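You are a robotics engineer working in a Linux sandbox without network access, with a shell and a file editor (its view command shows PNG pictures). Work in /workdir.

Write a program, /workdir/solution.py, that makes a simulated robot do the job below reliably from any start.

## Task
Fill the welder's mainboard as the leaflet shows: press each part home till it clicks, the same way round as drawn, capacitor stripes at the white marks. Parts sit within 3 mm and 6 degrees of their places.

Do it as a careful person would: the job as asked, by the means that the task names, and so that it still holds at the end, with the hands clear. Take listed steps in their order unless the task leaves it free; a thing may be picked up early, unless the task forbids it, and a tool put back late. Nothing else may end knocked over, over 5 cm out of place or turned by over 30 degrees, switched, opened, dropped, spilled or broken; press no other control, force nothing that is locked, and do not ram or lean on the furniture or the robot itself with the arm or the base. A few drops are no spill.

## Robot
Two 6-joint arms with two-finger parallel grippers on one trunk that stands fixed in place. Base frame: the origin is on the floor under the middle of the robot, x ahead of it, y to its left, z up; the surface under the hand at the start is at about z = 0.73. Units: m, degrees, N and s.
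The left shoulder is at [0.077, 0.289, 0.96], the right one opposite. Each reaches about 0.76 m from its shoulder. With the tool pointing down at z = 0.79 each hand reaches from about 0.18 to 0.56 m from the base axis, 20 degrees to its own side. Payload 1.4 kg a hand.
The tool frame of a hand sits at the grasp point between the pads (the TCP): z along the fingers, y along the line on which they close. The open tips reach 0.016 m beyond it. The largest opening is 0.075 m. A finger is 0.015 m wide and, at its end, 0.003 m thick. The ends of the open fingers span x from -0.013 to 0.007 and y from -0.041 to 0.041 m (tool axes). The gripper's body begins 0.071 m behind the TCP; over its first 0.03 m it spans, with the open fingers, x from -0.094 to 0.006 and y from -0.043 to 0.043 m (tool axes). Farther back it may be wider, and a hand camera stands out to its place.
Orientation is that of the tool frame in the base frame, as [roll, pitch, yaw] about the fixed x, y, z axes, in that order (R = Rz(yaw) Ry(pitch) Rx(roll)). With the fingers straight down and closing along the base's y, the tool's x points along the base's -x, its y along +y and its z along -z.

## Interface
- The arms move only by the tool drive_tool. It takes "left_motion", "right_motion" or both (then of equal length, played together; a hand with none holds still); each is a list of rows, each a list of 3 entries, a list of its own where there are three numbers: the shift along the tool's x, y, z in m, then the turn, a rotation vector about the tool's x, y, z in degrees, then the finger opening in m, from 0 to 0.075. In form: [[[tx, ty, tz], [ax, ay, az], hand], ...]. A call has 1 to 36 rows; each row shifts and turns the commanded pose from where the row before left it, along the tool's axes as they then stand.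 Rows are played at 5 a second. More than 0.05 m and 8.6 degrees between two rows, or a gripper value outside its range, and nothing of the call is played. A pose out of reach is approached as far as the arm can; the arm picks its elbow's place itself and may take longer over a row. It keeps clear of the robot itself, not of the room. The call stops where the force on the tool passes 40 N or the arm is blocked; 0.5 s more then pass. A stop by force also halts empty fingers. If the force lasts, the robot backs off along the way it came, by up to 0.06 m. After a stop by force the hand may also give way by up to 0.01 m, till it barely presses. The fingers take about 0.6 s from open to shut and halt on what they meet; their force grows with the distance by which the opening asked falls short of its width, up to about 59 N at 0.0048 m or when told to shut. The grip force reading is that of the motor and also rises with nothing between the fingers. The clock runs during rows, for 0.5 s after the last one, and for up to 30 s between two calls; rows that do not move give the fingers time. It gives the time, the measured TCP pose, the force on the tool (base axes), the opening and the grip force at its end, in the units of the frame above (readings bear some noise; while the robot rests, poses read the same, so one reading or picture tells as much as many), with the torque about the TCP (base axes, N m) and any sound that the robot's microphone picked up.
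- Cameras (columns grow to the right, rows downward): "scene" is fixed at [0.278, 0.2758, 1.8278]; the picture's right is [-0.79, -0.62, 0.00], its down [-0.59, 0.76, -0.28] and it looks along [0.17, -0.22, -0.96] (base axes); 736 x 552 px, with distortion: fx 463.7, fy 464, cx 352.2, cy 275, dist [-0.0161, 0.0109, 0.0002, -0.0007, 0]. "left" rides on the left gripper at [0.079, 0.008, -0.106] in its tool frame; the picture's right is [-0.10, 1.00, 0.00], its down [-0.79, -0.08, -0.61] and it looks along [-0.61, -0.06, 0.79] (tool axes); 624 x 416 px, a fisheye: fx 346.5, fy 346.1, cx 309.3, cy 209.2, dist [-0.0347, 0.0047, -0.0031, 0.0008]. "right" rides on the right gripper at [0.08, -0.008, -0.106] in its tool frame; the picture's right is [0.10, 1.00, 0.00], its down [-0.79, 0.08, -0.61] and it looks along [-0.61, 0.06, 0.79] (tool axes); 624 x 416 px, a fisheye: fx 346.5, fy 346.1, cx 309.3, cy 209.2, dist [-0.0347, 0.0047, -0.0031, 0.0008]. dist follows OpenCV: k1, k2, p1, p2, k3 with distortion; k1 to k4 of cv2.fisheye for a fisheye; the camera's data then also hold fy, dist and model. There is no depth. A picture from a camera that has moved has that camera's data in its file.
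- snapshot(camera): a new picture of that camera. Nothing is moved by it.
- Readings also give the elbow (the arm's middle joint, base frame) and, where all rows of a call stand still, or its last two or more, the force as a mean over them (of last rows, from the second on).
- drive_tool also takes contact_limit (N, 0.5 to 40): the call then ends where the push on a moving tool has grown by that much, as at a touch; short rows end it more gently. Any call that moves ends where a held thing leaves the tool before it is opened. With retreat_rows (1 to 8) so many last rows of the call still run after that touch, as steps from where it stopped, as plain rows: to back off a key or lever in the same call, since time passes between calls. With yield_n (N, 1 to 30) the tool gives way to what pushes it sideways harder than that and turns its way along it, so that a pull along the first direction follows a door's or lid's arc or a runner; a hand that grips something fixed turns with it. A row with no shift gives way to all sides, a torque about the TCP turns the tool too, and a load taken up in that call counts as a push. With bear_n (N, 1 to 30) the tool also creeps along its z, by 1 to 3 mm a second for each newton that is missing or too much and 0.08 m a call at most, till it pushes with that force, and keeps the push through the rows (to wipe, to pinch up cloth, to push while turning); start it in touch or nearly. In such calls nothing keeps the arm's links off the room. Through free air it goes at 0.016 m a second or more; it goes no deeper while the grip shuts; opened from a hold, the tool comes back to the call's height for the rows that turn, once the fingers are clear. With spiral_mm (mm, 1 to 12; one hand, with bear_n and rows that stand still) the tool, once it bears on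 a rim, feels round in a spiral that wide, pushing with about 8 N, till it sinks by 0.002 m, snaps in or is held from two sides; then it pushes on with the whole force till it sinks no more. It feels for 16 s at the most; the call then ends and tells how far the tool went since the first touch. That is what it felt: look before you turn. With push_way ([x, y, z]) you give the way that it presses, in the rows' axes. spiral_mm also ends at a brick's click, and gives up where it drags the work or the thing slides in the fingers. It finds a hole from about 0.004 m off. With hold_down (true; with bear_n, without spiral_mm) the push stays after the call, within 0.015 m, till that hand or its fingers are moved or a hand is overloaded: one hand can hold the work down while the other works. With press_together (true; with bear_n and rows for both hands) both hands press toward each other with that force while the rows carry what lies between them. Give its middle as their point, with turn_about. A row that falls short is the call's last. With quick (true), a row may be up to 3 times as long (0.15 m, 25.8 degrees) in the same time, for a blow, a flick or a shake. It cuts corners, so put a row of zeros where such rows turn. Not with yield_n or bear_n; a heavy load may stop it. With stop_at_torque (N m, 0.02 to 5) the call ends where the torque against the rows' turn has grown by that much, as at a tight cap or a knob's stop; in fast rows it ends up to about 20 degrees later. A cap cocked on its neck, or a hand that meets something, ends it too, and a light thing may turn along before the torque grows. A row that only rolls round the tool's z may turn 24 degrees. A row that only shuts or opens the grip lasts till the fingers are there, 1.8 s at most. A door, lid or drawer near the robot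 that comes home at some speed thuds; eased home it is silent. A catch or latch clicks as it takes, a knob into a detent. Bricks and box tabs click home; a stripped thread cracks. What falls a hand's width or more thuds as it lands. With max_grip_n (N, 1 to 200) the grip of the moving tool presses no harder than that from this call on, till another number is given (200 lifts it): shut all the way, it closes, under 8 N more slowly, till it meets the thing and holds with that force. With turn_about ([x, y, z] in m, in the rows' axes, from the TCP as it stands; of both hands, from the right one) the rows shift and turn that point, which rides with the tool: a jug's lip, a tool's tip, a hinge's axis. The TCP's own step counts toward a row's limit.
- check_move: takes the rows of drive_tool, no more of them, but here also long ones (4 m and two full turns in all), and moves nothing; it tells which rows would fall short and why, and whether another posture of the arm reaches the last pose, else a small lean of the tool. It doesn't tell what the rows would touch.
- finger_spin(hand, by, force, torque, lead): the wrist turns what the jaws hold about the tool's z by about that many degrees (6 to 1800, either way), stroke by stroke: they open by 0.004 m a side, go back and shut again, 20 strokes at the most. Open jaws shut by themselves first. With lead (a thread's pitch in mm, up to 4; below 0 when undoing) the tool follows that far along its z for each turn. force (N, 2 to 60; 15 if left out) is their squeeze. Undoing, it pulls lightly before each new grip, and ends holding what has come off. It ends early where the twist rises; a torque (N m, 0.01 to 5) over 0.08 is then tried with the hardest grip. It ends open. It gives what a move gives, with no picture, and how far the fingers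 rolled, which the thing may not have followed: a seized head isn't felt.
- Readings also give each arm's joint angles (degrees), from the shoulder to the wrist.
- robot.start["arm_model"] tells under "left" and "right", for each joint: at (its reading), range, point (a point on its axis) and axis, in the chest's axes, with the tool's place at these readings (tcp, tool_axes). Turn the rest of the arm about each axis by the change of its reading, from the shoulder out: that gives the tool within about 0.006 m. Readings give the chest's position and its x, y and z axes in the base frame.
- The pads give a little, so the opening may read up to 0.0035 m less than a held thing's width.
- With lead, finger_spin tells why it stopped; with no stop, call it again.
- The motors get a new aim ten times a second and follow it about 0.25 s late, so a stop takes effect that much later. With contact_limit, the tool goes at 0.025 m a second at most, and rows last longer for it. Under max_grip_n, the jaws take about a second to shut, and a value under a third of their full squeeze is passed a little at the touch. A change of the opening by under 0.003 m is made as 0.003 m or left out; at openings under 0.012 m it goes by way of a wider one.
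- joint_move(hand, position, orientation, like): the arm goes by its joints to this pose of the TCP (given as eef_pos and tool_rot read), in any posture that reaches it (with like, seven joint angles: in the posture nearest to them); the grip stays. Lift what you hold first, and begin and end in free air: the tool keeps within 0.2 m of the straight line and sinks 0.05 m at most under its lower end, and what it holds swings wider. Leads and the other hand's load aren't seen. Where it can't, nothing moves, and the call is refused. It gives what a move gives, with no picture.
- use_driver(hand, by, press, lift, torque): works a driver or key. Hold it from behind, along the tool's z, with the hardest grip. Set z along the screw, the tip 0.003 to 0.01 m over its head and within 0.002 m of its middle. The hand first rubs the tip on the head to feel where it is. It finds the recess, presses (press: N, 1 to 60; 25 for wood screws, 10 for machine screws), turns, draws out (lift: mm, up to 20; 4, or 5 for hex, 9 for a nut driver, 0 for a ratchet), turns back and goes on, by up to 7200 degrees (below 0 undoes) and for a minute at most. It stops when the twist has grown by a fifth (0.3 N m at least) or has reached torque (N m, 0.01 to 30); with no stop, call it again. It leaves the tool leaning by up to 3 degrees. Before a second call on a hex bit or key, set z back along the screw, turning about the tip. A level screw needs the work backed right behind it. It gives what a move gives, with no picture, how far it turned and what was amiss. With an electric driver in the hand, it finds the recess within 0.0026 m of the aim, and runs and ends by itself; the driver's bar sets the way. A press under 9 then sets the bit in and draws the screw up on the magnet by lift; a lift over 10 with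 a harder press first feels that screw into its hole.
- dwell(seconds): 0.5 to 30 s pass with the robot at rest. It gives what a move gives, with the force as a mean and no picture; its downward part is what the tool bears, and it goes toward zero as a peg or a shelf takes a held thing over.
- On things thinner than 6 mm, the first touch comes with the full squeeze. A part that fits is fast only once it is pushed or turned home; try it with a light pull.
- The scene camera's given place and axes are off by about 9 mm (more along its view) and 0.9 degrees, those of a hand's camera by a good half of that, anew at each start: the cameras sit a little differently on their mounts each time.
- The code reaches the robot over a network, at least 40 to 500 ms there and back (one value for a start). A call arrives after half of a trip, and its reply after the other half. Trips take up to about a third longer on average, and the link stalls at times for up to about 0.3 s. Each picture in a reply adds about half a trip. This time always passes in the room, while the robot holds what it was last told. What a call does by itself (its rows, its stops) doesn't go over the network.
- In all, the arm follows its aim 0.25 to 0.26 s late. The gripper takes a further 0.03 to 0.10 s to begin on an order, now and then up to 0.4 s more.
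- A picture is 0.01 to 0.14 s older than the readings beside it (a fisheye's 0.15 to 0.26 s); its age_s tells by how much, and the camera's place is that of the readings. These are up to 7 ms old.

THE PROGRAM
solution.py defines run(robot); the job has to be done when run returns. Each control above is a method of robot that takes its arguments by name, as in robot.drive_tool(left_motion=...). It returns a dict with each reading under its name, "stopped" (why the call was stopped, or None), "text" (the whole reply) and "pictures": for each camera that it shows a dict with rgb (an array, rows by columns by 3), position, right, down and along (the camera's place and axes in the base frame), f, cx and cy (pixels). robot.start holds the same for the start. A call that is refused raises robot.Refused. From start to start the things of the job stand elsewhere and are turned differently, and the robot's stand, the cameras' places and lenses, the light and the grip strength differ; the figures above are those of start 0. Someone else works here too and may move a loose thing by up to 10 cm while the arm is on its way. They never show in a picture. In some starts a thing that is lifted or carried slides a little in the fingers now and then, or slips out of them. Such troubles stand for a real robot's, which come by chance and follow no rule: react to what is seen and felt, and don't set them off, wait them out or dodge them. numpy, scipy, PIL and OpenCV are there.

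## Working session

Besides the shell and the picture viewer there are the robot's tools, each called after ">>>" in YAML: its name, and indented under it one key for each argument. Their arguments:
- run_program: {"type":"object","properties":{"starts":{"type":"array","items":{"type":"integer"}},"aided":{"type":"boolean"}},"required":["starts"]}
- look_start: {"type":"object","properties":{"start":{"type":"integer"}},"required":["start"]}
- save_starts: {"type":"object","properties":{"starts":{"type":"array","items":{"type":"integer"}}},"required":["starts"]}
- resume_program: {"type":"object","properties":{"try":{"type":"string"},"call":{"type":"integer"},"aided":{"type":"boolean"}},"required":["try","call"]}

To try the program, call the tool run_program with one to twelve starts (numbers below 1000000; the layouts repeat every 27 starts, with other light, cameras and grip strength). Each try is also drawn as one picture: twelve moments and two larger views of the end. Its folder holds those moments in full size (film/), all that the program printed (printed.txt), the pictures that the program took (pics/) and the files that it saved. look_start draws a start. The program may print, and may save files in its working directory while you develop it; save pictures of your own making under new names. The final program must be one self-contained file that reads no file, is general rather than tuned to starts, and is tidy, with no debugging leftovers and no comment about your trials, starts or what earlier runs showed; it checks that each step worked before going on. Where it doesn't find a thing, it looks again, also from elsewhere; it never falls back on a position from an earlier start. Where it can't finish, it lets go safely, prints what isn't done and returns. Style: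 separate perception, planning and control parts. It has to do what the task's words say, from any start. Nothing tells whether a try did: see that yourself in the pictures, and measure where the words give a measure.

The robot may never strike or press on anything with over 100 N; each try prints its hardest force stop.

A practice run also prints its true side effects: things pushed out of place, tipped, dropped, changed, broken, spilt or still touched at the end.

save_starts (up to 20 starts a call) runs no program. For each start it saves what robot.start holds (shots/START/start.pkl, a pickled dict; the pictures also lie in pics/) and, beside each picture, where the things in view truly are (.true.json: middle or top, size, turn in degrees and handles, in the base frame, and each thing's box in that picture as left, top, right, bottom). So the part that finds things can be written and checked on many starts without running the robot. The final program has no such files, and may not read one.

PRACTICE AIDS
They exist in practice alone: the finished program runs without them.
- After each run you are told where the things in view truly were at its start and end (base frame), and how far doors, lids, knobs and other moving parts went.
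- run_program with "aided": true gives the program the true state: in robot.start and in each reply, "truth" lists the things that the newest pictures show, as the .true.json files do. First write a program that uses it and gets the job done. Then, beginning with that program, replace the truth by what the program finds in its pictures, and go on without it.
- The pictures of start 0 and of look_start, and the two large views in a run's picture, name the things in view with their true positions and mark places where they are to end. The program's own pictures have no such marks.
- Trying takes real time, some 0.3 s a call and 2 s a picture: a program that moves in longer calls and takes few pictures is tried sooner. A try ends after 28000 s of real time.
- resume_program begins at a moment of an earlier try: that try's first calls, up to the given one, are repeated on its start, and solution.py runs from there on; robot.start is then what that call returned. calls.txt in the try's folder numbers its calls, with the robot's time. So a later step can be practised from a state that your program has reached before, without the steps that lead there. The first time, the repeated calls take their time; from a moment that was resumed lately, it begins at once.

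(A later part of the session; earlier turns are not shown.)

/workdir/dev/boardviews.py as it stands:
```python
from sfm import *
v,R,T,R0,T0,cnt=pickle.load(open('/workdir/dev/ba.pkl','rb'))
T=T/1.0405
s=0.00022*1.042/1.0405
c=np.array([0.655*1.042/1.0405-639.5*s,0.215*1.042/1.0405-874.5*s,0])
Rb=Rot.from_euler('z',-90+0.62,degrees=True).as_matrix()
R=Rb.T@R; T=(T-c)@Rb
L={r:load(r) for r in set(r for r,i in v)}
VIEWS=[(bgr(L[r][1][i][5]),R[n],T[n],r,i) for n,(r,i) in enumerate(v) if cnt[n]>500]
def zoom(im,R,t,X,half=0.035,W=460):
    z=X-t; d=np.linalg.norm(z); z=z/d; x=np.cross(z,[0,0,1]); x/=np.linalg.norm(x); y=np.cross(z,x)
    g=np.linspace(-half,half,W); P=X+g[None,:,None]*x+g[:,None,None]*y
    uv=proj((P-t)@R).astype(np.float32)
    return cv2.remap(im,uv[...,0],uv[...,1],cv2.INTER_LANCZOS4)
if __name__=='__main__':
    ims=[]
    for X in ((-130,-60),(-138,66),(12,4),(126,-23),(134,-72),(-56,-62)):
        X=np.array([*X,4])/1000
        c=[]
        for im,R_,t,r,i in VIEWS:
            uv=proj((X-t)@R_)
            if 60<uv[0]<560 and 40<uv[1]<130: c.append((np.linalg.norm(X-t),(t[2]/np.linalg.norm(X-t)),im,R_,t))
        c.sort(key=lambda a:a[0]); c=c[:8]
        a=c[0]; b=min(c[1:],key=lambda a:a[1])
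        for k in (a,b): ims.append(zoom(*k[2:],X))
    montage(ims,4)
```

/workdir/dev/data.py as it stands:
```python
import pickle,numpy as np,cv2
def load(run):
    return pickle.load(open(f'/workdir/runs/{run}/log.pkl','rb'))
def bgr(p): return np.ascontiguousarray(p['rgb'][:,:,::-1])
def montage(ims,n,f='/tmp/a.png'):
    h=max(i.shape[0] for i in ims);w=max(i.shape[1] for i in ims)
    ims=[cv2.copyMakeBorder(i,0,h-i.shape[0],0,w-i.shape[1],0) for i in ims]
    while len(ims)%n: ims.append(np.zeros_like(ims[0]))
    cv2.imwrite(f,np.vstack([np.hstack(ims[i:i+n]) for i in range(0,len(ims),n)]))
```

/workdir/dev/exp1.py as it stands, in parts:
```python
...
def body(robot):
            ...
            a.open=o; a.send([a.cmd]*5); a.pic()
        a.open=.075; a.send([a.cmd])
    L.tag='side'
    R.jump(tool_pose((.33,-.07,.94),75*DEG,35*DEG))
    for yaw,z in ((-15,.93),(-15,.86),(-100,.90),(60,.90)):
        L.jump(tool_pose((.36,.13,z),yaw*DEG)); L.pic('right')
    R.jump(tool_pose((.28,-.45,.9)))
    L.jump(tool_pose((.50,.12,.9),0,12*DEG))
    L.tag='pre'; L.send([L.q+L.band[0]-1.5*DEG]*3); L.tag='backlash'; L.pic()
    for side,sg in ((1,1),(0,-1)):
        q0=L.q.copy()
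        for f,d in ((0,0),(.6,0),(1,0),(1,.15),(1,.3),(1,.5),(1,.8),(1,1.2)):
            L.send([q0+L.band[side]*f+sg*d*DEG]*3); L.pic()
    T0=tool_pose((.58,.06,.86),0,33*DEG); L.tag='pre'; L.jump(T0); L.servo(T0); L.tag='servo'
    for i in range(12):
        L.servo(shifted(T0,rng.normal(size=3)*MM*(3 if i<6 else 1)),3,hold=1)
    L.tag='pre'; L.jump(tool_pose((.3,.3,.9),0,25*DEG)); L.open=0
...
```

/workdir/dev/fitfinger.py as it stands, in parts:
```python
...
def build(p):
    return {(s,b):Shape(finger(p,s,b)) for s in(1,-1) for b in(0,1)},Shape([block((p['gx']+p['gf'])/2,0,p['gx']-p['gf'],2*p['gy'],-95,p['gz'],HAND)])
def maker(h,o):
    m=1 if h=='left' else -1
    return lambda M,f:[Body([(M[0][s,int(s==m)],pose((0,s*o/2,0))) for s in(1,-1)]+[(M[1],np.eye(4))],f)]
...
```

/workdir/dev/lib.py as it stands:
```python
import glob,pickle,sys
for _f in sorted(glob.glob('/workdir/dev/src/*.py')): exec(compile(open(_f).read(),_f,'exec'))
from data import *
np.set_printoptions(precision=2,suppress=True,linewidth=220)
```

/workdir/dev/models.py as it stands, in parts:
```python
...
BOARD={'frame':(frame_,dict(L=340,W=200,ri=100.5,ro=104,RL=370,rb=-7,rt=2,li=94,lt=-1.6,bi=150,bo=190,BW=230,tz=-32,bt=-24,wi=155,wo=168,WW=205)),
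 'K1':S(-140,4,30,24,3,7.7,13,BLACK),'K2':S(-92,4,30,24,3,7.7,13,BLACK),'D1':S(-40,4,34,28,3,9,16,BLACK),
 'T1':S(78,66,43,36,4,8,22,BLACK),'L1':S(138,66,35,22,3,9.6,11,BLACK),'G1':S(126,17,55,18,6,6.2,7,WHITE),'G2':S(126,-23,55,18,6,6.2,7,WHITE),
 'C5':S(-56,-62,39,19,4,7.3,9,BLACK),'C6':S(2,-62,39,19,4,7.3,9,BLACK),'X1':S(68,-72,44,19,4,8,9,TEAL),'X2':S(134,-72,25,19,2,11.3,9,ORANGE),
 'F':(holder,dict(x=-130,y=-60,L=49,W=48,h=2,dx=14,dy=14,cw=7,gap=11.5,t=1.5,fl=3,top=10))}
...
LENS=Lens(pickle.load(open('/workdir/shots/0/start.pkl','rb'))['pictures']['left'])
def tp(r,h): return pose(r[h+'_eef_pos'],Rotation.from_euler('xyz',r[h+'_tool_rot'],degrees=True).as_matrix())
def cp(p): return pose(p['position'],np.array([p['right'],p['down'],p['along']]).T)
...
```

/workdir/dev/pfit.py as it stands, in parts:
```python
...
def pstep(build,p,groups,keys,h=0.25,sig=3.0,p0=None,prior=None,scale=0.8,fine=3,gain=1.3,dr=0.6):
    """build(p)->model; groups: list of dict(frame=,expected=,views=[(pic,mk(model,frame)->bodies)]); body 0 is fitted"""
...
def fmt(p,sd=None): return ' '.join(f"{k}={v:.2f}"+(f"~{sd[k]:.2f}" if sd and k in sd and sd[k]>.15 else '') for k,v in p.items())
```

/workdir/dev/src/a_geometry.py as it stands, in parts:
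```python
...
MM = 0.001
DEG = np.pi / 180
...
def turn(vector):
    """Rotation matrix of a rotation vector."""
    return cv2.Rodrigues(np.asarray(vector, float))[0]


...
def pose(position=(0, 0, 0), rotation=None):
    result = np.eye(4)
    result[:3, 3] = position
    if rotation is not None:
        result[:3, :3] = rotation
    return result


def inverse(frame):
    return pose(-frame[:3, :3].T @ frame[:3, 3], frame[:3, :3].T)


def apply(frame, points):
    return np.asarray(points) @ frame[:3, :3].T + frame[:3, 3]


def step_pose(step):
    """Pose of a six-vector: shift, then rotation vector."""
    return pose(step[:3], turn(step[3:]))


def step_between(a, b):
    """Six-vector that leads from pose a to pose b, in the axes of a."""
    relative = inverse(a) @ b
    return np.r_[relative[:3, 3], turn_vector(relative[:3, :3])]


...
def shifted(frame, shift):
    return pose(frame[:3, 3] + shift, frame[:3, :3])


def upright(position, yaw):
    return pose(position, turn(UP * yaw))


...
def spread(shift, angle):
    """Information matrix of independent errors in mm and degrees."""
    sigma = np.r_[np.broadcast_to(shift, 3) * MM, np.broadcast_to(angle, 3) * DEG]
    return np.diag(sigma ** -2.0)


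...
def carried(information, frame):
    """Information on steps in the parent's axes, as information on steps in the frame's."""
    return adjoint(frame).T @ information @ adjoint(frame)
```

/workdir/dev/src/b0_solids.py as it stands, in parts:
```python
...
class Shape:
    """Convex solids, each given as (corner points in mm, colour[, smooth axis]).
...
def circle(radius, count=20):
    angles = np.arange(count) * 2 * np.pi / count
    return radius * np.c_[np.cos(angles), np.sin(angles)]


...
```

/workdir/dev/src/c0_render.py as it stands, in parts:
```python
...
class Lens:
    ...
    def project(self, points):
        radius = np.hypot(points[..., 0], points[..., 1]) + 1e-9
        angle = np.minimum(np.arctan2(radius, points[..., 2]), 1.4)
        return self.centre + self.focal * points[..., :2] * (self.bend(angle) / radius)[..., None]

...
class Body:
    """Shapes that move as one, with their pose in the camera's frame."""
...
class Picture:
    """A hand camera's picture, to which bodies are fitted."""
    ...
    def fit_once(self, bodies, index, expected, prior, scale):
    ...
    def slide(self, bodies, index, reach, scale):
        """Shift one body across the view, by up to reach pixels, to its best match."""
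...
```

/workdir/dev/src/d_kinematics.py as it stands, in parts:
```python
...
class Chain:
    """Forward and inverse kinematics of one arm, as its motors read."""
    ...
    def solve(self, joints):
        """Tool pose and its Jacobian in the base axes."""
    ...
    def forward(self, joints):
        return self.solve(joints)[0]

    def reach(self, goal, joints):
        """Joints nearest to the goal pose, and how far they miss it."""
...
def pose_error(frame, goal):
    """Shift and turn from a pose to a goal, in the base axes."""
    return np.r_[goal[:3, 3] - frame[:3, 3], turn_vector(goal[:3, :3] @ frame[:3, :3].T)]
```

>>> run_program:
  starts: [0,1,2]

```text
start 0: the program ran to its end; ended at 217 s after 129 calls; force stops 0; side effects: none; picture: runs/008_start0/film.png
truly, at the start (base frame, m): bus capacitor middle [0.546, 0.264, 0.755], turned -77.0 degrees; bus capacitor middle [0.67, 0.212, 0.755], turned -53.0 degrees; bus capacitor middle [0.564, 0.36, 0.755], turned -100.0 degrees; bus capacitor middle [0.558, 0.471, 0.755], turned -115.0 degrees; auxiliary transformer middle [0.532, -0.234, 0.751], turned -78.0 degrees; mains choke middle [0.661, -0.194, 0.753], turned -91.0 degrees; plug-in relay middle [0.398, 0.205, 0.747], turned -120.0 degrees; plug-in relay middle [0.368, 0.284, 0.747], turned -96.0 degrees; diode bridge middle [0.462, 0.386, 0.739], turned -110.0 degrees; clip-on heat sink middle [0.402, -0.161, 0.748], turned -86.0 degrees; clip-on heat sink middle [0.418, -0.315, 0.748], turned -100.0 degrees; gate driver card middle [0.368, -0.359, 0.752], turned -54.0 degrees; gate driver card middle [0.579, -0.382, 0.752], turned -83.0 degrees; board fuse middle [0.465, 0.319, 0.735], turned -112.0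 degrees; board fuse middle [0.44, 0.242, 0.735], turned -84.0 degrees; fuse cover middle [0.422, 0.464, 0.742], turned -81.0 degrees
truly, at the end (base frame, m): bus capacitor middle [0.546, 0.264, 0.755], turned -77.0 degrees; bus capacitor middle [0.67, 0.212, 0.755], turned -53.0 degrees; bus capacitor middle [0.564, 0.36, 0.755], turned -100.0 degrees; bus capacitor middle [0.558, 0.471, 0.755], turned -115.0 degrees; auxiliary transformer middle [0.532, -0.234, 0.751], turned -78.0 degrees; mains choke middle [0.661, -0.194, 0.753], turned -91.0 degrees; plug-in relay middle [0.398, 0.205, 0.747], turned -120.0 degrees; plug-in relay middle [0.368, 0.284, 0.747], turned -96.0 degrees; diode bridge middle [0.462, 0.386, 0.739], turned -110.0 degrees; clip-on heat sink middle [0.402, -0.161, 0.748], turned -86.0 degrees; clip-on heat sink middle [0.418, -0.315, 0.748], turned -100.0 degrees; gate driver card middle [0.368, -0.359, 0.752], turned -54.0 degrees; gate driver card middle [0.579, -0.382, 0.752], turned -83.0 degrees; board fuse middle [0.465, 0.319, 0.735], turned -112.0 degrees; board fuse middle [0.44, 0.242, 0.735], turned -84.0 degrees; fuse cover middle [0.422, 0.464, 0.742], turned -81.0 degrees

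start 1: the program ran to its end; ended at 229 s after 129 calls; force stops 0; side effects: none; picture: runs/008_start1/film.png
truly, at the start (base frame, m): bus capacitor middle [0.567, 0.251, 0.755], turned -78.0 degrees; bus capacitor middle [0.592, 0.368, 0.755], turned -116.0 degrees; bus capacitor middle [0.591, 0.429, 0.755], turned -94.0 degrees; bus capacitor middle [0.6, 0.511, 0.755], turned -74.0 degrees; auxiliary transformer middle [0.613, -0.206, 0.751], turned -70.0 degrees; mains choke middle [0.566, -0.284, 0.753], turned -61.0 degrees; plug-in relay middle [0.395, 0.207, 0.747], turned -82.0 degrees; plug-in relay middle [0.505, 0.258, 0.747], turned -73.0 degrees; diode bridge middle [0.33, 0.337, 0.739], turned -120.0 degrees; clip-on heat sink middle [0.4, -0.131, 0.748], turned -97.0 degrees; clip-on heat sink middle [0.533, -0.189, 0.748], turned -105.0 degrees; gate driver card middle [0.489, -0.276, 0.752], turned -78.0 degrees; gate driver card middle [0.563, -0.395, 0.752], turned -124.0 degrees; board fuse middle [0.504, 0.323, 0.735], turned -85.0 degrees; board fuse middle [0.472, 0.381, 0.735], turned -108.0 degrees; fuse cover middle [0.482, 0.506, 0.742], turned -77.0 degrees
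truly, at the end (base frame, m): bus capacitor middle [0.567, 0.251, 0.755], turned -78.0 degrees; bus capacitor middle [0.592, 0.368, 0.755], turned -116.0 degrees; bus capacitor middle [0.591, 0.429, 0.755], turned -94.0 degrees; bus capacitor middle [0.6, 0.511, 0.755], turned -74.0 degrees; auxiliary transformer middle [0.613, -0.206, 0.751], turned -70.0 degrees; mains choke middle [0.566, -0.284, 0.753], turned -61.0 degrees; plug-in relay middle [0.395, 0.207, 0.747], turned -82.0 degrees; plug-in relay middle [0.505, 0.258, 0.747], turned -73.0 degrees; diode bridge middle [0.33, 0.337, 0.739], turned -120.0 degrees; clip-on heat sink middle [0.4, -0.131, 0.748], turned -97.0 degrees; clip-on heat sink middle [0.533, -0.189, 0.748], turned -105.0 degrees; gate driver card middle [0.489, -0.276, 0.752], turned -78.0 degrees; gate driver card middle [0.563, -0.395, 0.752], turned -124.0 degrees; board fuse middle [0.504, 0.323, 0.735], turned -85.0 degrees; board fuse middle [0.472, 0.381, 0.735], turned -108.0 degrees; fuse cover middle [0.482, 0.506, 0.742], turned -77.0 degrees

start 2: the program ran to its end; ended at 210 s after 129 calls; force stops 0; side effects: none; picture: runs/008_start2/film.png
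truly, at the start (base frame, m): bus capacitor middle [0.629, 0.289, 0.755], turned -72.0 degrees; bus capacitor middle [0.541, 0.323, 0.755], turned -106.0 degrees; bus capacitor middle [0.604, 0.411, 0.755], turned -69.0 degrees; bus capacitor middle [0.484, 0.394, 0.755], turned -74.0 degrees; mains choke middle [0.634, -0.33, 0.753], turned -116.0 degrees; plug-in relay middle [0.408, 0.16, 0.747], turned -83.0 degrees; plug-in relay middle [0.601, 0.229, 0.747], turned -82.0 degrees; diode bridge middle [0.331, 0.31, 0.739], turned -56.0 degrees; clip-on heat sink middle [0.393, -0.128, 0.748], turned -97.0 degrees; clip-on heat sink middle [0.485, -0.218, 0.748], turned -94.0 degrees; gate driver card middle [0.489, -0.326, 0.752], turned -72.0 degrees; gate driver card middle [0.482, -0.412, 0.752], turned -124.0 degrees; board fuse middle [0.297, 0.155, 0.735], turned -65.0 degrees; board fuse middle [0.339, 0.24, 0.735], turned -128.0 degrees; fuse cover middle [0.375, 0.489, 0.742], turned -104.0 degrees; snubber capacitor middle [0.558, -0.214, 0.747], turned -63.0 degrees
truly, at the end (base frame, m): bus capacitor middle [0.629, 0.289, 0.755], turned -72.0 degrees; bus capacitor middle [0.541, 0.323, 0.755], turned -106.0 degrees; bus capacitor middle [0.604, 0.411, 0.755], turned -69.0 degrees; bus capacitor middle [0.484, 0.394, 0.755], turned -74.0 degrees; auxiliary transformer middle [0.612, -0.194, 0.751], turned -90.0 degrees; mains choke middle [0.634, -0.33, 0.753], turned -116.0 degrees; plug-in relay middle [0.408, 0.16, 0.747], turned -83.0 degrees; plug-in relay middle [0.601, 0.229, 0.747], turned -82.0 degrees; diode bridge middle [0.331, 0.31, 0.739], turned -56.0 degrees; clip-on heat sink middle [0.393, -0.128, 0.748], turned -97.0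 degrees; clip-on heat sink middle [0.485, -0.218, 0.748], turned -94.0 degrees; gate driver card middle [0.489, -0.326, 0.752], turned -72.0 degrees; gate driver card middle [0.482, -0.412, 0.752], turned -124.0 degrees; board fuse middle [0.297, 0.155, 0.735], turned -65.0 degrees; board fuse middle [0.339, 0.24, 0.735], turned -128.0 degrees; fuse cover middle [0.375, 0.489, 0.742], turned -104.0 degrees
```

```bash
cd /workdir/dev; cat >> data.py <<'E'
def plot(series,W=300,H=260,title='',dots=True,xl=None,yl=None):
    im=np.full((H,W,3),255,np.uint8); X=np.concatenate([s[0] for s in series]); Y=np.concatenate([s[1] for s in series])
    x0,x1=xl or (X.min(),X.max()); y0,y1=yl or (Y.min(),Y.max()); cols=[(200,0,0),(0,0,220),(0,150,0),(200,0,200),(0,150,200),(150,150,0),(0,0,0),(120,120,120)]
    f=lambda x,y:(int(8+(x-x0)/(x1-x0+1e-12)*(W-16)),int(H-8-(y-y0)/(y1-y0+1e-12)*(H-26)))
    cv2.line(im,f(x0,0),f(x1,0),(200,200,200)); cv2.line(im,f(0,y0),f(0,y1),(200,200,200))
    for k,(x,y) in enumerate(series):
        P=np.array([f(*p) for p in zip(x,y)]); cv2.polylines(im,[P],False,cols[k%8],1,cv2.LINE_AA)
        if dots:
            for p in P: cv2.circle(im,tuple(int(a) for a in p),1,cols[k%8],-1)
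    cv2.putText(im,f'{title} x{x0:.1f}..{x1:.1f} y{y0:.2f}..{y1:.2f}',(2,11),0,.38,(0,0,0)); cv2.rectangle(im,(0,0),(W-1,H-1),(0,0,0)); return im
E
cat > /tmp/v.py <<'E'
import sys; sys.path.insert(0,'/workdir/dev')
from models import *
S=[[] for j in range(6)]
for run in ('008_start0','008_start1','008_start2'):
    st,L=load(run)
    for h in('left','right'):
        ch=Chain(st,h); l=[x for x in L if x[0]=='loop']; c=np.degrees([x[1][h] for x in l]); q=np.degrees([x[2][h] for x in l]); print(run,h,c.mean(0))
        for j in range(6): S[j].append((c[:,j]-c[:,j].mean(),c[:,j]-q[:,j]))
        for tag in('P1+1','P1-1','P2+1','P2-1','P3+1','P3-1'):
            l=[x for x in L if x[0]==tag]; e=np.array([x[1][h]-x[2][h] for x in l]); J=ch.solve(l[0][2][h])[1]
            if run!='008_start1': print('   ',tag,np.degrees(e.mean(0)),np.degrees(e.std(0)),(e@J[:3].T).std(0)*1e3)
montage([plot(S[j],420,330,f'j{j}') for j in range(6)],3)
E
python3 /tmp/v.py
```

```text
008_start0 left [19.46 41.22 77.25 52.08 93.32 19.21]
    P1+1 [0.33 1.47 0.79 1.   1.08 0.86] [0.07 0.14 0.25 0.13 0.14 0.1 ] [1.22 0.49 0.68]
    P1-1 [-0.4  -2.23 -0.91 -1.23 -1.11 -0.89] [0.11 0.14 0.21 0.18 0.08 0.14] [0.51 0.71 0.38]
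    P2+1 [0.11 1.6  0.59 0.85 0.95 0.58] [0.13 0.1  0.15 0.12 0.08 0.09] [1.23 0.87 0.88]
    P2-1 [-0.67 -2.06 -0.87 -1.25 -1.2  -1.09] [0.06 0.15 0.1  0.17 0.09 0.06] [0.64 0.42 0.96]
    P3+1 [-0.02  1.81  0.93  0.63  0.98  0.58] [0.04 0.22 0.42 0.16 0.13 0.11] [1.24 0.31 0.59]
    P3-1 [-0.72 -1.88 -1.06 -1.4  -1.12 -1.13] [0.03 0.1  0.25 0.2  0.08 0.03] [0.48 0.38 0.82]
008_start0 right [ 20.6   51.03  61.33  37.31 100.73  17.66]
    P1+1 [0.32 2.19 0.21 1.23 1.13 0.88] [0.07 0.15 0.27 0.21 0.14 0.14] [0.63 0.7  0.48]
    P1-1 [-0.37 -1.93 -1.27 -1.12 -1.12 -0.83] [0.09 0.13 0.19 0.18 0.11 0.06] [1.12 0.97 1.51]
    P2+1 [0.28 2.08 0.44 1.   1.02 0.76] [0.09 0.19 0.41 0.26 0.1  0.14] [0.79 0.95 1.43]
    P2-1 [-0.52 -1.94 -0.93 -1.7  -1.08 -0.98] [0.08 0.13 0.17 0.19 0.11 0.08] [0.5  0.56 0.84]
    P3+1 [0.26 2.24 0.74 0.6  1.05 0.7 ] [0.07 0.15 0.18 0.22 0.11 0.1 ] [0.91 0.47 1.62]
    P3-1 [-0.46 -1.8  -0.85 -1.8  -1.03 -0.88] [0.06 0.12 0.37 0.16 0.14 0.13] [0.97 0.23 1.17]
008_start1 left [19.46 41.24 77.28 52.04 93.32 19.21]
008_start1 right [ 20.59  51.04  61.36  37.27 100.73  17.65]
008_start2 left [ 19.53  49.91  63.41  36.2  100.21  16.75]
    P1+1 [0.48 1.53 0.61 1.33 0.94 0.85] [0.03 0.11 0.23 0.19 0.08 0.12] [0.58 0.25 0.94]
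    P1-1 [-0.36 -2.38 -0.77 -1.02 -1.07 -0.94] [0.13 0.2  0.29 0.34 0.05 0.15] [1.26 1.01 1.39]
    P2+1 [0.28 1.32 0.88 0.86 1.07 0.84] [0.1  0.23 0.32 0.27 0.12 0.08] [0.9  0.85 2.67]
    P2-1 [-0.38 -2.67  0.44 -1.95 -1.12 -0.9 ] [0.09 0.2  0.26 0.24 0.07 0.14] [1.02 0.85 2.9 ]
    P3+1 [0.47 1.52 1.38 0.29 1.15 0.87] [0.1  0.17 0.21 0.28 0.16 0.12] [1.02 0.88 1.66]
    P3-1 [-0.5  -2.92  0.13 -1.99 -1.01 -0.93] [0.09 0.15 0.28 0.21 0.14 0.07] [0.62 0.93 1.18]
008_start2 right [21.85 42.98 74.24 53.5  93.7  21.52]
    P1+1 [0.3  1.34 1.02 0.98 1.07 0.72] [0.06 0.19 0.23 0.25 0.07 0.13] [0.55 0.52 0.7 ]
    P1-1 [-0.37 -2.27 -0.7  -1.62 -0.99 -0.74] [0.07 0.07 0.27 0.11 0.06 0.06] [0.73 0.67 0.94]
    P2+1 [0.34 1.65 0.68 1.14 1.01 0.8 ] [0.08 0.2  0.27 0.26 0.11 0.15] [1.   0.74 1.33]
    P2-1 [-0.35 -2.15 -0.69 -1.55 -1.11 -0.64] [0.11 0.15 0.27 0.11 0.07 0.09] [1.33 0.89 1.33]
    P3+1 [0.44 1.65 0.71 1.26 0.97 0.92] [0.07 0.14 0.25 0.2  0.07 0.09] [0.73 0.68 0.62]
    P3-1 [-0.43 -2.09 -0.91 -1.28 -1.19 -0.54] [0.07 0.14 0.34 0.17 0.15 0.17] [1.24 0.62 0.76]
```

View /tmp/a.png

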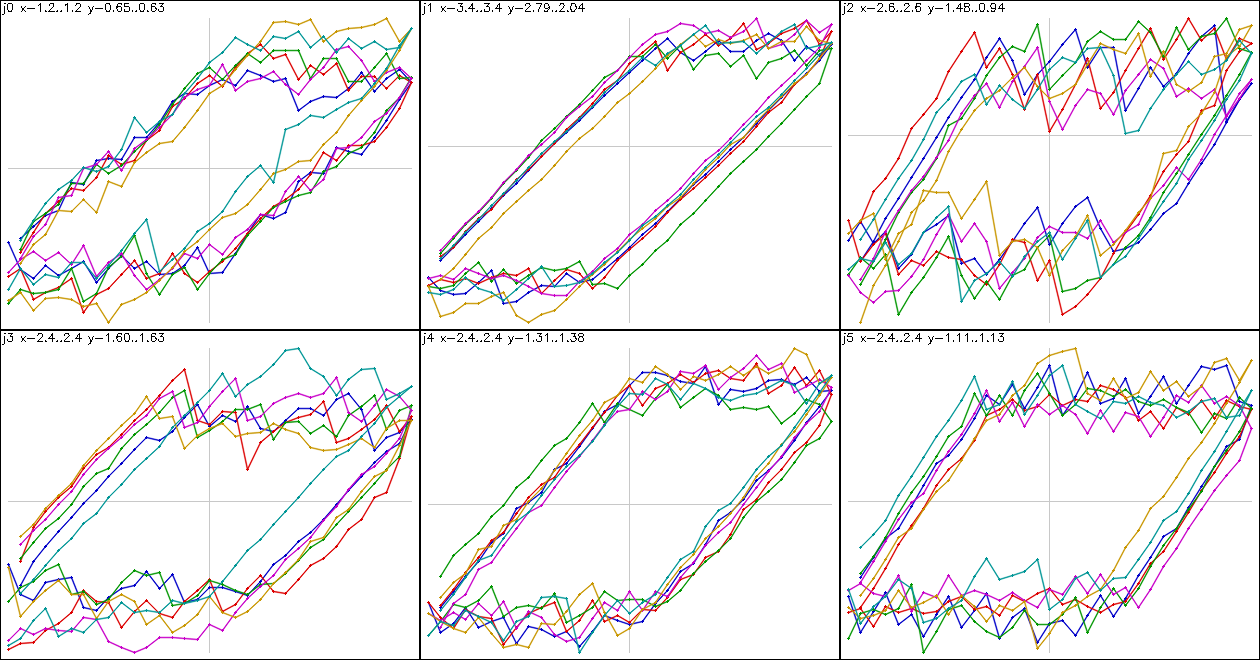

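```bash
cd /workdir/dev; cat ff3.txt; cat > /tmp/v.py <<'E'
import sys; sys.path.insert(0,'/workdir/dev')
from models import *
for run in ('008_start0','008_start2'):
    st,L=load(run); h='left'; ch=Chain(st,h); t0=0
    for tag,c,q,r in L[-28:]:
        if tag=='pre': continue
        extra=[l for l in r['text'].split('\n') if not l.startswith(('left_','right_','clock','chest','left joints','right joints'))]
        print(tag,'%.1f'%(r['clock']-t0),'z %.1f'%(ch.forward(c[h])[2,3]*1e3),np.array(r['left_eef_pos'])*1e3,np.degrees(c[h]-q[h]),r['left_force'],r['stopped'],extra); t0=r['clock']
E
python3 /tmp/v.py
```

```text
3 1.11 35
2 1.033 29
2 1.018 30
2 1.011 27
1.5 0.979 25
1.5 0.972 24
1.5 0.97 24
1.5 0.969 26
1 0.887 49
1 0.884 46
1 0.883 53
1 0.883 54
z0=16.00 z1=-11.31 z2=-25.00 z3=-53.04 f0=-6.16 f1=-28.58 f2=-41.31 f3=-67.37 i1=0.30 i2=1.50 i3=2.48 t0=2.66 t1=6.76 t2=12.01 t3=22.73 e1=0.53 e2=1.55 e3=3.20 x0=6.50 x3=8.20 xb=8.00 zb=-62.11 Azt=-69.78 Bzt=-62.06 to=23.06 ti=3.87 bi=-34.59 bz=-63.38 bt=-75.00 bx=-6.17~0.44 bn=7.27 gx=5.91 gy=37.40 gz=-75.87 gf=-83.00 bf=-90.00
('007_start0', 'left') [-0.34  3.09  7.07] [ 0.5  -0.49  0.22]
('007_start0', 'right') [-2.88  6.6  -9.06] [ 0.62 -0.18  0.65]
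('007_start2', 'left') [-0.25  0.64 -3.61] [ 0.43 -0.93 -0.31]
('007_start2', 'right') [-2.8  -7.74  3.79] [-0.22 -0.03 -0.13]
('007_start5', 'left') [-1.93 -0.81 10.56] [-0.14 -0.15  0.04]
('007_start5', 'right') [-0.24  0.9   7.07] [ 1.04  0.29 -0.21]
[-0.46  0.42  2.59  0.31  0.02  0.01] [1.97 2.83 5.85 0.37 0.52 0.31]
down 166.6 z 796.0 [502.5  62.4 813.9] [-0.29  1.61  1.18 -1.29  1.15  0.69] [0.2, -1.7, 3.6] None []
down 1.0 z 792.0 [502.5  62.6 809.7] [-0.27  1.62  1.13 -1.27  1.14  0.69] [0.3, -0.7, 4.5] None []
down 1.0 z 788.0 [502.6  62.6 805.3] [-0.27  1.6   1.08 -1.21  1.14  0.69] [0.2, -0.8, 3.3] None []
down 1.0 z 784.0 [502.6  63.  801.3] [-0.23  1.61  1.09 -1.31  1.13  0.7 ] [-0.3, -0.2, 3.4] None []
down 1.0 z 780.0 [502.3  62.8 797.4] [-0.27  1.66  1.03 -1.34  1.13  0.68] [0.5, 0.2, 3.0] None []
down 1.1 z 776.0 [503.5  62.5 793.3] [-0.22  1.56  1.17 -1.24  1.15  0.67] [0.4, -0.7, 3.8] None []
down 1.0 z 772.0 [502.2  63.1 788.8] [-0.23  1.69  0.84 -1.21  1.15  0.69] [0.0, -0.7, 3.1] None []
down 1.0 z 768.0 [502.   63.5 783. ] [-0.21  1.39  1.03 -1.41  1.13  0.67] [-0.3, -0.4, 2.3] None []
down 1.1 z 764.0 [503.7  62.6 781.1] [-0.2   1.59  1.08 -1.21  1.15  0.68] [-0.2, 0.0, 2.6] None []
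down 1.0 z 760.0 [503.9  62.5 779.7] [-0.2   1.87  1.23 -1.63  1.15  0.68] [-1.5, 0.5, 5.3] None []
down 1.0 z 756.0 [503.9  62.5 779.4] [-0.2   2.29  1.39 -2.23  1.15  0.68] [-2.5, 0.7, 7.9] None []
down 1.0 z 752.0 [503.9  62.5 779.2] [-0.2   2.76  1.47 -2.76  1.15  0.68] [-3.0, 1.5, 9.8] None []
down 1.1 z 748.0 [504.   62.7 778.9] [-0.18  3.22  1.57 -3.34  1.15  0.69] [-4.2, 1.0, 10.2] None []
down 1.0 z 744.0 [504.   62.6 778.7] [-0.2   3.69  1.66 -3.91  1.08  0.62] [-3.2, 1.2, 12.8] None []
down 1.0 z 740.0 [504.   62.7 778.4] [-0.19  4.16  1.72 -4.43  1.08  0.68] [-5.3, 2.1, 14.3] None []
down 1.0 z 736.0 [504.   62.6 778.3] [-0.21  4.66  1.79 -5.    1.05  0.67] [-6.4, 2.1, 15.8] None []
up 2.0 z 810.0 [490.6  70.5 786.6] [-0.15 -2.35 -0.94  0.93  1.13  0.59] [-0.4, 0.2, -4.9] None []
limit 3.3 z 740.0 [504.3  62.1 780.9] [-0.22  4.16  2.41 -5.34  1.13  0.6 ] [-0.3, 0.8, 3.6] stopped in row 8 (left hand): the force on the tool changed by as much as was asked; the commanded pose now lies on the row's line, as far along as the tool got ["stopped in row 8 (left hand): the force on the tool changed by as much as was asked; the commanded pose now lies on the row's line, as far along as the tool got"]
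still 1.3 z 740.0 [504.2  62.1 781. ] [-0.22  4.18  2.4  -5.35  1.13  0.6 ] [-1.1, 0.5, 2.5] None []
bear 4.6 z 740.0 [504.4  61.7 777.2] [-0.25  3.71  2.34 -4.83  1.13  0.61] [-10.5, 4.6, 22.4] None []
still 1.2 z 740.0 [504.4  61.7 777.2] [-0.25  3.71  2.34 -4.83  1.13  0.67] [-10.9, 4.9, 22.2] None []
spiral 16.8 z 740.0 [505.1  61.9 778.7] [ 0.09  2.67  5.07 -7.92  2.06  0.97] [-12.1, 7.0, 11.5] None ['the left tool went since the first touch: [0.0005, 0.0, 0.0]']
still 1.4 z 740.0 [505.1  61.8 778.7] [ 0.08  2.64  5.16 -8.    2.06  0.96] [-12.9, 6.7, 12.0] None []
after 2.2 z 800.0 [505.4  62.3 789.6] [ 0.14 -3.79  4.8  -2.12  2.05  0.99] [-0.2, 0.2, -3.5] None []
after 2.2 z 790.0 [505.6  62.3 789.5] [ 0.17 -2.8   5.45 -3.71  2.09  1.01] [1.1, 0.0, -1.9] None []
down 161.4 z 796.0 [501.4  61.6 813.3] [-0.46  1.6   1.08 -1.23  1.14  1.08] [-0.1, -0.7, 4.2] None []
down 1.0 z 792.0 [500.9  61.9 808.7] [-0.46  1.66  0.83 -1.12  1.12  1.01] [-0.8, -1.1, 3.4] None []
down 0.9 z 788.0 [501.6  61.7 805.9] [-0.44  1.72  1.01 -1.26  1.12  0.99] [0.2, -1.1, 3.2] None []
down 1.0 z 784.0 [501.6  61.5 800.9] [-0.48  1.5   1.21 -1.42  1.06  1.  ] [-0.6, -0.7, 2.6] None []
down 1.0 z 780.0 [502.2  61.4 797.5] [-0.46  1.63  1.08 -1.24  1.06  0.98] [-0.2, 0.4, 3.3] None []
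down 1.0 z 776.0 [502.3  61.6 793.2] [-0.44  1.55  1.18 -1.36  1.03  0.98] [-0.9, -1.0, 3.1] None []
down 0.9 z 772.0 [501.6  62.  789.4] [-0.42  1.83  0.7  -1.09  1.08  0.99] [0.1, -0.7, 2.7] None []
down 1.0 z 768.0 [501.1  62.4 785.3] [-0.42  1.9   0.57 -1.14  1.06  0.98] [-0.3, -1.6, 3.2] None []
down 1.0 z 764.0 [500.6  62.5 782.8] [-0.43  2.08  0.67 -1.58  1.05  0.96] [-1.0, -0.6, 5.7] None []
down 0.9 z 760.0 [500.6  62.5 782.4] [-0.43  2.5   0.8  -2.12  1.05  0.97] [-3.8, 1.7, 7.3] None []
down 1.0 z 756.0 [500.8  62.8 782.1] [-0.4   2.95  0.89 -2.67  1.05  0.98] [-4.0, 1.4, 7.6] None []
down 1.0 z 752.0 [500.8  62.7 781.7] [-0.41  3.38  1.   -3.2   1.05  0.98] [-4.8, 2.1, 10.7] None []
down 0.9 z 748.0 [500.9  62.6 781.5] [-0.41  3.84  1.12 -3.77  1.05  0.97] [-7.1, 2.6, 11.8] None []
down 1.0 z 744.0 [500.9  62.6 781.2] [-0.41  4.3   1.19 -4.29  1.05  0.98] [-6.8, 1.9, 13.1] None []
down 1.0 z 740.0 [500.7  62.7 780.6] [-0.41  4.75  1.25 -4.85  1.05  0.97] [-7.7, 2.0, 14.6] None []
down 0.9 z 736.0 [500.7  62.7 780.2] [-0.41  5.21  1.29 -5.35  1.05  0.97] [-8.5, 3.2, 16.3] None []
up 2.0 z 810.0 [490.6  68.7 787.6] [-0.38 -2.34 -0.74  0.88  1.05  0.88] [1.0, -1.4, -3.1] None []
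limit 3.1 z 740.0 [502.6  61.  784. ] [-0.47  4.53  2.56 -6.05  1.07  0.94] [-0.6, -0.7, 3.0] stopped in row 7 (left hand): the force on the tool changed by as much as was asked; the commanded pose now lies on the row's line, as far along as the tool got ["stopped in row 7 (left hand): the force on the tool changed by as much as was asked; the commanded pose now lies on the row's line, as far along as the tool got"]
still 1.2 z 740.0 [502.6  61.  784.1] [-0.45  4.53  2.6  -6.11  1.14  0.98] [-0.4, -0.9, 2.2] None []
bear 4.5 z 740.0 [502.6  61.  779.1] [-0.48  3.97  2.38 -5.35  1.05  0.97] [-10.3, 4.9, 23.1] None []
still 1.2 z 740.0 [502.6  61.  779.1] [-0.48  3.97  2.38 -5.34  1.06  1.07] [-10.3, 5.1, 22.0] None []
spiral 16.8 z 740.0 [501.5  57.6 781.7] [-1.16  3.36  4.37 -7.64  0.24  1.27] [2.3, -1.0, 11.9] None ['the left tool went since the first touch: [0.0002, -0.0004, 0.0]']
still 1.1 z 740.0 [501.5  57.6 781.7] [-1.17  3.38  4.32 -7.57  0.23  1.27] [2.0, -0.3, 13.3] None []
after 2.2 z 800.0 [495.7  61.3 791.8] [-1.11 -1.98  1.92 -1.24  0.17  0.67] [1.0, -0.2, -3.7] None []
after 2.2 z 790.0 [495.6  60.9 791.4] [-1.16 -1.04  2.6  -2.88  0.15  0.59] [2.4, -0.7, -2.5] None []
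```

```bash
cd /workdir/dev; cat > /tmp/v.py <<'E'
import sys; sys.path.insert(0,'/workdir/dev')
from models import *
band=np.radians([[-.40,-2.25,-.85,-1.3,-1.1,-.85],[.36,1.6,.7,1.15,1.05,.85]])
S=[]
for run in ('008_start0','008_start1','008_start2'):
    st,L=load(run)
    for h in('left','right'):
        ch=Chain(st,h); D=[]
        for tag,c,q,r in L:
            if tag[0]=='P':
                d=pose_error(ch.forward(q[h]+band[int(tag[2]=='+')]),ch.forward(c[h])); D.append(d*np.repeat([1e3,57.3*3],3))
                ex=[l for l in r['text'].split('\n') if not l.startswith(('left_','right_','clock','chest','left joints','right joints'))]
                if ex: print(ex)
        D=np.array(D); S.append(plot([(np.arange(len(D)),D[:,k]) for k in range(6)],420,300,run+h,yl=(-7,7)))
    l=[x for x in L if x[0]=='down'][-7:]; J=Chain(st,'left').solve(l[0][2]['left'])[1]
    e=np.array([x[1]['left']-x[2]['left'] for x in l]); F=np.array([x[3]['left_force']+x[3]['left_ft_torque'] for x in l]); k=np.arange(7)
    de=np.polyfit(k,e,1)[0]; dF=np.polyfit(k,F,1)[0]; print(dF,J.T@dF,np.degrees(de),-J.T@dF/de)
montage(S,3)
E
python3 /tmp/v.py
```

```text
Traceback (most recent call last):
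  File "/tmp/v.py", line 10, in <module>
    if tag[0]=='P':
       ~~~^^^
IndexError: string index out of range
```

View /tmp/a.png

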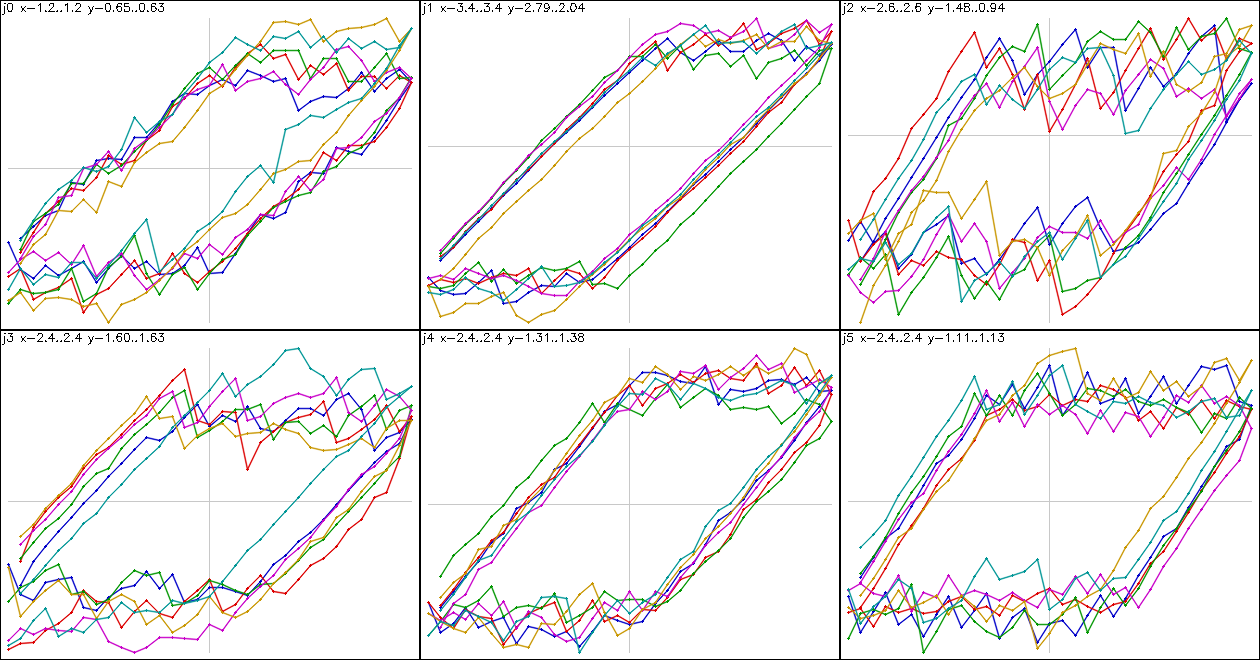

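```bash
cd /workdir/dev; sed -i "s/tag\[0\]=='P'/tag[:1]=='P'/" /tmp/v.py; python3 /tmp/v.py && echo ok
```

```text
[-0.73  0.26  1.69  0.    0.01  0.01] [ 0.05 -0.66 -0.19  0.09  0.   -0.  ] [-0.    0.47  0.09 -0.56 -0.02 -0.  ] [1850.69   81.79  123.54    9.59    4.28  -23.24]
[-0.94  0.42  2.03 -0.   -0.    0.01] [ 0.03 -0.8  -0.21  0.12  0.02 -0.  ] [-0.    0.41  0.08 -0.47 -0.01 -0.  ] [323.33 110.42 155.92  14.   103.35 -73.  ]
[-0.84  0.2   1.55 -0.    0.01  0.  ] [ 0.11 -0.59 -0.14  0.11 -0.03 -0.  ] [ 0.    0.45  0.08 -0.54 -0.    0.  ] [-5029.56    74.55    93.2     12.06 -5239.98   188.27]
ok
```

View /tmp/a.png

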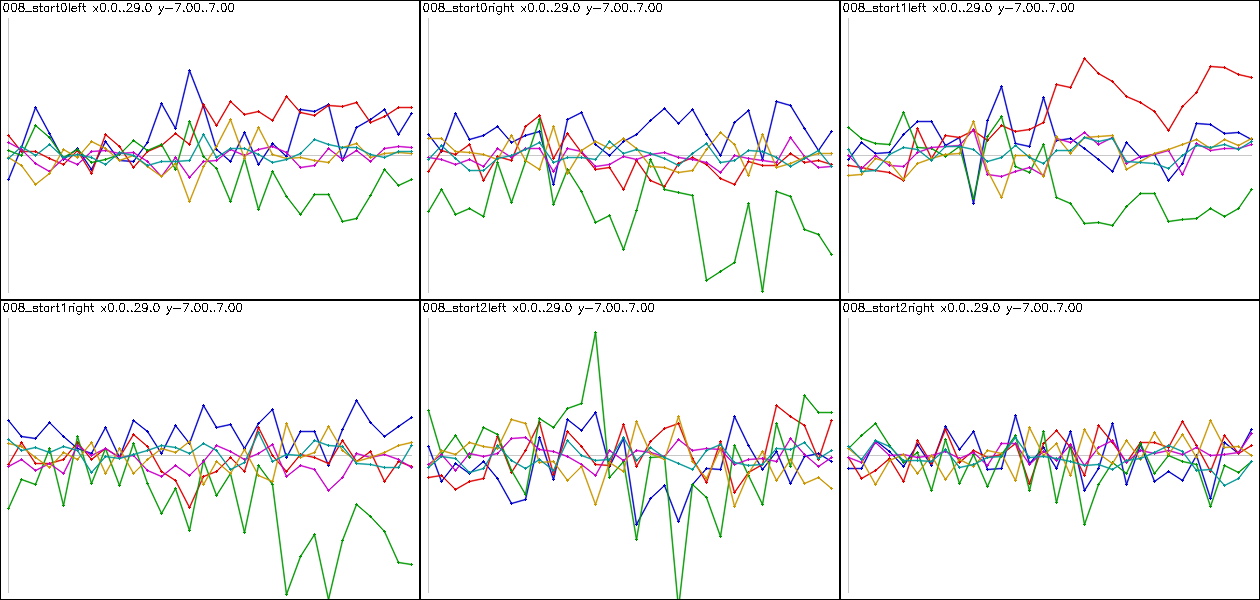

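```bash
cd /workdir/dev; sed -n '84,85p' ../runs/008_start1/calls.txt | cut -c1-900; ls ../runs/008_start1; cat > /tmp/v.py <<'E'
import sys; sys.path.insert(0,'/workdir/dev')
from models import *
band0=np.radians([[-.42,-2.4,-1.3,-1.1,-1.0,-.88],[.42,1.7,1.1,1.1,1.0,.88]])
band=np.radians([[-.40,-2.25,-.85,-1.3,-1.1,-.85],[.36,1.6,.7,1.15,1.05,.85]])
PR={'P1':([.3,.5,.8,.8,.8,.8],3),'P2':([.3,.5,.8,.8,.8,.8],9),'P3':([.7,1.2,1.8,1.8,1.8,1.8],6)}
SEQ=[]
for run in ('008_start0','008_start1','008_start2'):
    st,L=load(run)
    for h in('left','right'):
        ch=Chain(st,h); calls=[]; prev=None
        for tag,c,q,r in L:
            if tag[:1]=='P':
                a,n=PR[tag[:2]]; s1=int(tag[2]=='+'); a_=np.radians(a)*(2*s1-1); end=c[h]; g=end-band0[s1]; back=g-a_+band0[1-s1]; edge=g-a_+band0[s1]*.8
                C=[prev,(prev+back)/2,back,back,back,(back+edge)/2,edge]+[edge+(end-edge)*(k+1)/n for k in range(n)]+[end]; T=[ch.forward(x) for x in C]
                calls.append((T[0],[step_between(x,y) for x,y in zip(T,T[1:])],ch.forward(q[h]+band[s1])))
            prev=c[h]
        SEQ.append(calls)
def test(name,f):
    R=[]
    for calls in SEQ:
        T=calls[0][0]; D=[]
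        for _,rows,M in calls:
            for d in rows: T=f(T,d.copy())
            D.append(pose_error(M,T)*np.repeat([1e3,57.3],3))
        D=np.array(D); R.append(D-D[:10].mean(0))
    print(name,np.sqrt((np.vstack(R)**2).mean(0)))
test('plain',lambda T,d:T@step_pose(d))
test('rotfirst',lambda T,d:T@pose((0,0,0),turn(d[3:]))@pose(d[:3]))
for q in (.1,.2,.5,1): test('round%g'%q,lambda T,d:T@step_pose(np.r_[np.round(d[:3]*1e3/q)*q/1e3,d[3:]]))
for q in (.2,.3,.5,.7,1): test('deadnorm%g'%q,lambda T,d:T@step_pose(np.r_[d[:3]*(np.linalg.norm(d[:3])>q/1e3),d[3:]]))
for q in (.1,.2,.3,.5): test('deadaxis%g'%q,lambda T,d:T@step_pose(np.r_[d[:3]*(abs(d[:3])>q/1e3),d[3:]]))
E
python3 /tmp/v.py
```

```text
84 114.4 s drive_tool
85 118.3 s drive_tool
calls.txt
film
film.png
log.pkl
pics
printed.txt
solution.py
plain [1.2  1.54 2.25 0.17 0.31 0.16]
rotfirst [94.88 38.22 61.61  0.17  0.31  0.16]
round0.1 [1.15 0.88 1.64 0.17 0.31 0.16]
round0.2 [1.74 2.17 5.03 0.17 0.31 0.16]
round0.5 [2.47 3.12 8.33 0.17 0.31 0.16]
round1 [5.56 7.74 9.46 0.17 0.31 0.16]
deadnorm0.2 [1.2  1.54 2.25 0.17 0.31 0.16]
deadnorm0.3 [1.2  1.54 2.25 0.17 0.31 0.16]
deadnorm0.5 [1.2  1.54 2.25 0.17 0.31 0.16]
deadnorm0.7 [1.2  1.54 2.25 0.17 0.31 0.16]
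deadnorm1 [1.2  1.54 2.25 0.17 0.31 0.16]
deadaxis0.1 [1.2  1.54 2.25 0.17 0.31 0.16]
deadaxis0.2 [1.2  1.54 2.25 0.17 0.31 0.16]
deadaxis0.3 [1.19 2.58 2.36 0.17 0.31 0.16]
deadaxis0.5 [1.19 4.43 2.53 0.17 0.31 0.16]
```

```bash
cd /workdir/dev
cat > handm.py <<'E'
from pfit import *
import fitfinger as ff
FP,_=pickle.load(open('/workdir/dev/fingerP2.pkl','rb')); FM=ff.build(FP)
def handbody(h,o,E): return ff.maker(h,o)(FM,E)[0]
def handeye(st,h):
    E=inverse(cp(st['pictures'][h]))@tp(st,h); pic=Picture(LENS,st['pictures'][h]['rgb'],-E[:3,2]); pr=carried(spread((2.8,2.8,5.5),.35),E); best=None
    for z in(-7,0,7):
        b=[handbody(h,st[h+'_opening'],shifted(E,(0,0,z*MM)))]; pic.slide(b,0,24,3)
        for sc in (6,4,3,3,2,2,1.5,1,1): f=pic.fit_once(b,0,E,pr,sc); b[0].frame=f.frame
        if best is None or f.likeness>best.likeness: best=f
    return best.frame
E
cat > fitboard.py <<'E'
from handm import *
from boardviews import VIEWS,L
import time,os
P,FR=pickle.load(open('boardP.pkl','rb'))
def shapes(): return {k:Shape(BOARD[k][0](P[k])) for k in P}
I4=np.eye(4)
if __name__=='__main__':
  HE={(r,h):handeye(L[r][0],h) for r in L for h in('left','right')}; pickle.dump(HE,open('he006.pkl','wb'))
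  pics=[Picture(LENS,im[:,:,::-1],f[:3,2]) for (im,*_),f in zip(VIEWS,FR)]
  HB=[handbody(L[r][1][i][0],L[r][1][i][4][L[r][1][i][0]+'_opening'],HE[r,L[r][1][i][0]]) for *_,r,i in VIEWS]
  for k in P:
      if k!='frame': P[k]['x']=round(P[k]['x']); P[k]['y']=dict(T1=66,L1=66).get(k,round(P[k]['y']))
  for it in range(int(sys.argv[1])):
    sh=shapes(); t=time.time()
    for n,pic in enumerate(pics):
        b=[Body([(s,I4) for k,s in sh.items() if k!='frame'],FR[n]),Body([(sh['frame'],I4)],FR[n]),HB[n]]
        FR[n]=pic.fit(b,0,spread(1,.5),(1,)).frame
    for k in P:
        X=np.array([P[k].get('x',0),P[k].get('y',0),3])*MM; c=[]
        for n,F in enumerate(FR):
            x=apply(F,X);uv=LENS.project(x)
            if (40<uv[0]<584 and 25<uv[1]<250) or (k=='frame'): c.append((np.linalg.norm(x),n))
        c=[n for d,n in sorted(c)]; c=c[::8] if k=='frame' else c[:8]+c[8:56:4]
        def mk(n):
            rest=[(s,I4) for j,s in sh.items() if j!=k and (j=='frame' or k=='frame' or abs(P[j]['x']-P[k]['x'])<70)]
            return lambda M,f:[Body([(M,I4)],f),Body(rest,f),HB[n]]
        keys=[j for j in P[k] if j not in('tz','x','y')]
        if k=='frame' and it%2: continue
        P[k],sd,cost=pstep(lambda p:Shape(BOARD[k][0](p)),P[k],[dict(frame=FR[n],views=[(pics[n],mk(n))]) for n in c],keys,h=.5 if k=='frame' else .25,sig=8 if k=='frame' else 3,fine=2 if k=='frame' else 3,gain=1.6)
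        if it==int(sys.argv[1])-1: print(k,len(c),round(cost,2),fmt(P[k],sd),flush=True)
    pickle.dump((P,FR),open('boardP.pkl','wb'))
E
(OMP_NUM_THREADS=1 python3 fitboard.py 5 > fitboard.txt 2>&1 &)
cat > /tmp/v.py <<'E'
import sys,os; sys.path.insert(0,'/workdir/dev'); os.chdir('/workdir/dev')
from fitboard import *
sh=shapes(); S=[[] for j in range(6)]
for run in ('007_start0','007_start2','007_start5'):
    st,PI,logs=load(run); ch=Chain(st,'left'); E=handeye(st,'left'); B=upright((.53,.02,.762),-90*DEG); Q=[];TQ=[];C=[]
    for t,cam,h,cmd,q,o,p in PI:
        if t!='backlash': continue
        F=E@inverse(ch.forward(q))@B; pic=Picture(LENS,p['rgb'],F[:3,2])
        b=[Body([(s,I4) for k,s in sh.items() if k!='frame'],F),Body([(sh['frame'],I4)],F),handbody('left',o,E)]
        if not Q:
            bb=[Body([(s,I4) for s in sh.values()],F),b[2]]; pic.slide(bb,0,60,5); b[0].frame=b[1].frame=pic.fit(bb,0,spread(15,4),(8,6,4,3,2)).frame
        for sc in(2,1.5,1,1): f=pic.fit(b,0,spread(3,1),(sc,)); b[1].frame=f.frame
        if not Q: B=ch.forward(q)@inverse(E)@f.frame; print(run,f.likeness,np.sqrt(np.diag(np.linalg.inv(f.information)))*np.repeat([1e3,57.3],3))
        Q.append(q);C.append(cmd); TQ.append(ch.reach(B@inverse(f.frame)@E,q)[0])
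    Q,TQ,C=map(np.degrees,(Q,TQ,C))
    for j in range(6): d=TQ[:,j]-Q[:,j]; S[j].append((C[:,j]-Q[:,j],d-d.mean()))
montage([plot(S[j],420,300,f'j{j} true-read vs e') for j in range(6)],3)
E
OMP_NUM_THREADS=1 python3 /tmp/v.py && echo ok
```

```text
007_start0 0.89608777 [0.04 0.06 0.1  0.06 0.05 0.03]
007_start2 0.8717215 [0.04 0.05 0.09 0.05 0.04 0.03]
007_start5 0.9009672 [0.04 0.06 0.09 0.06 0.04 0.03]
ok
```

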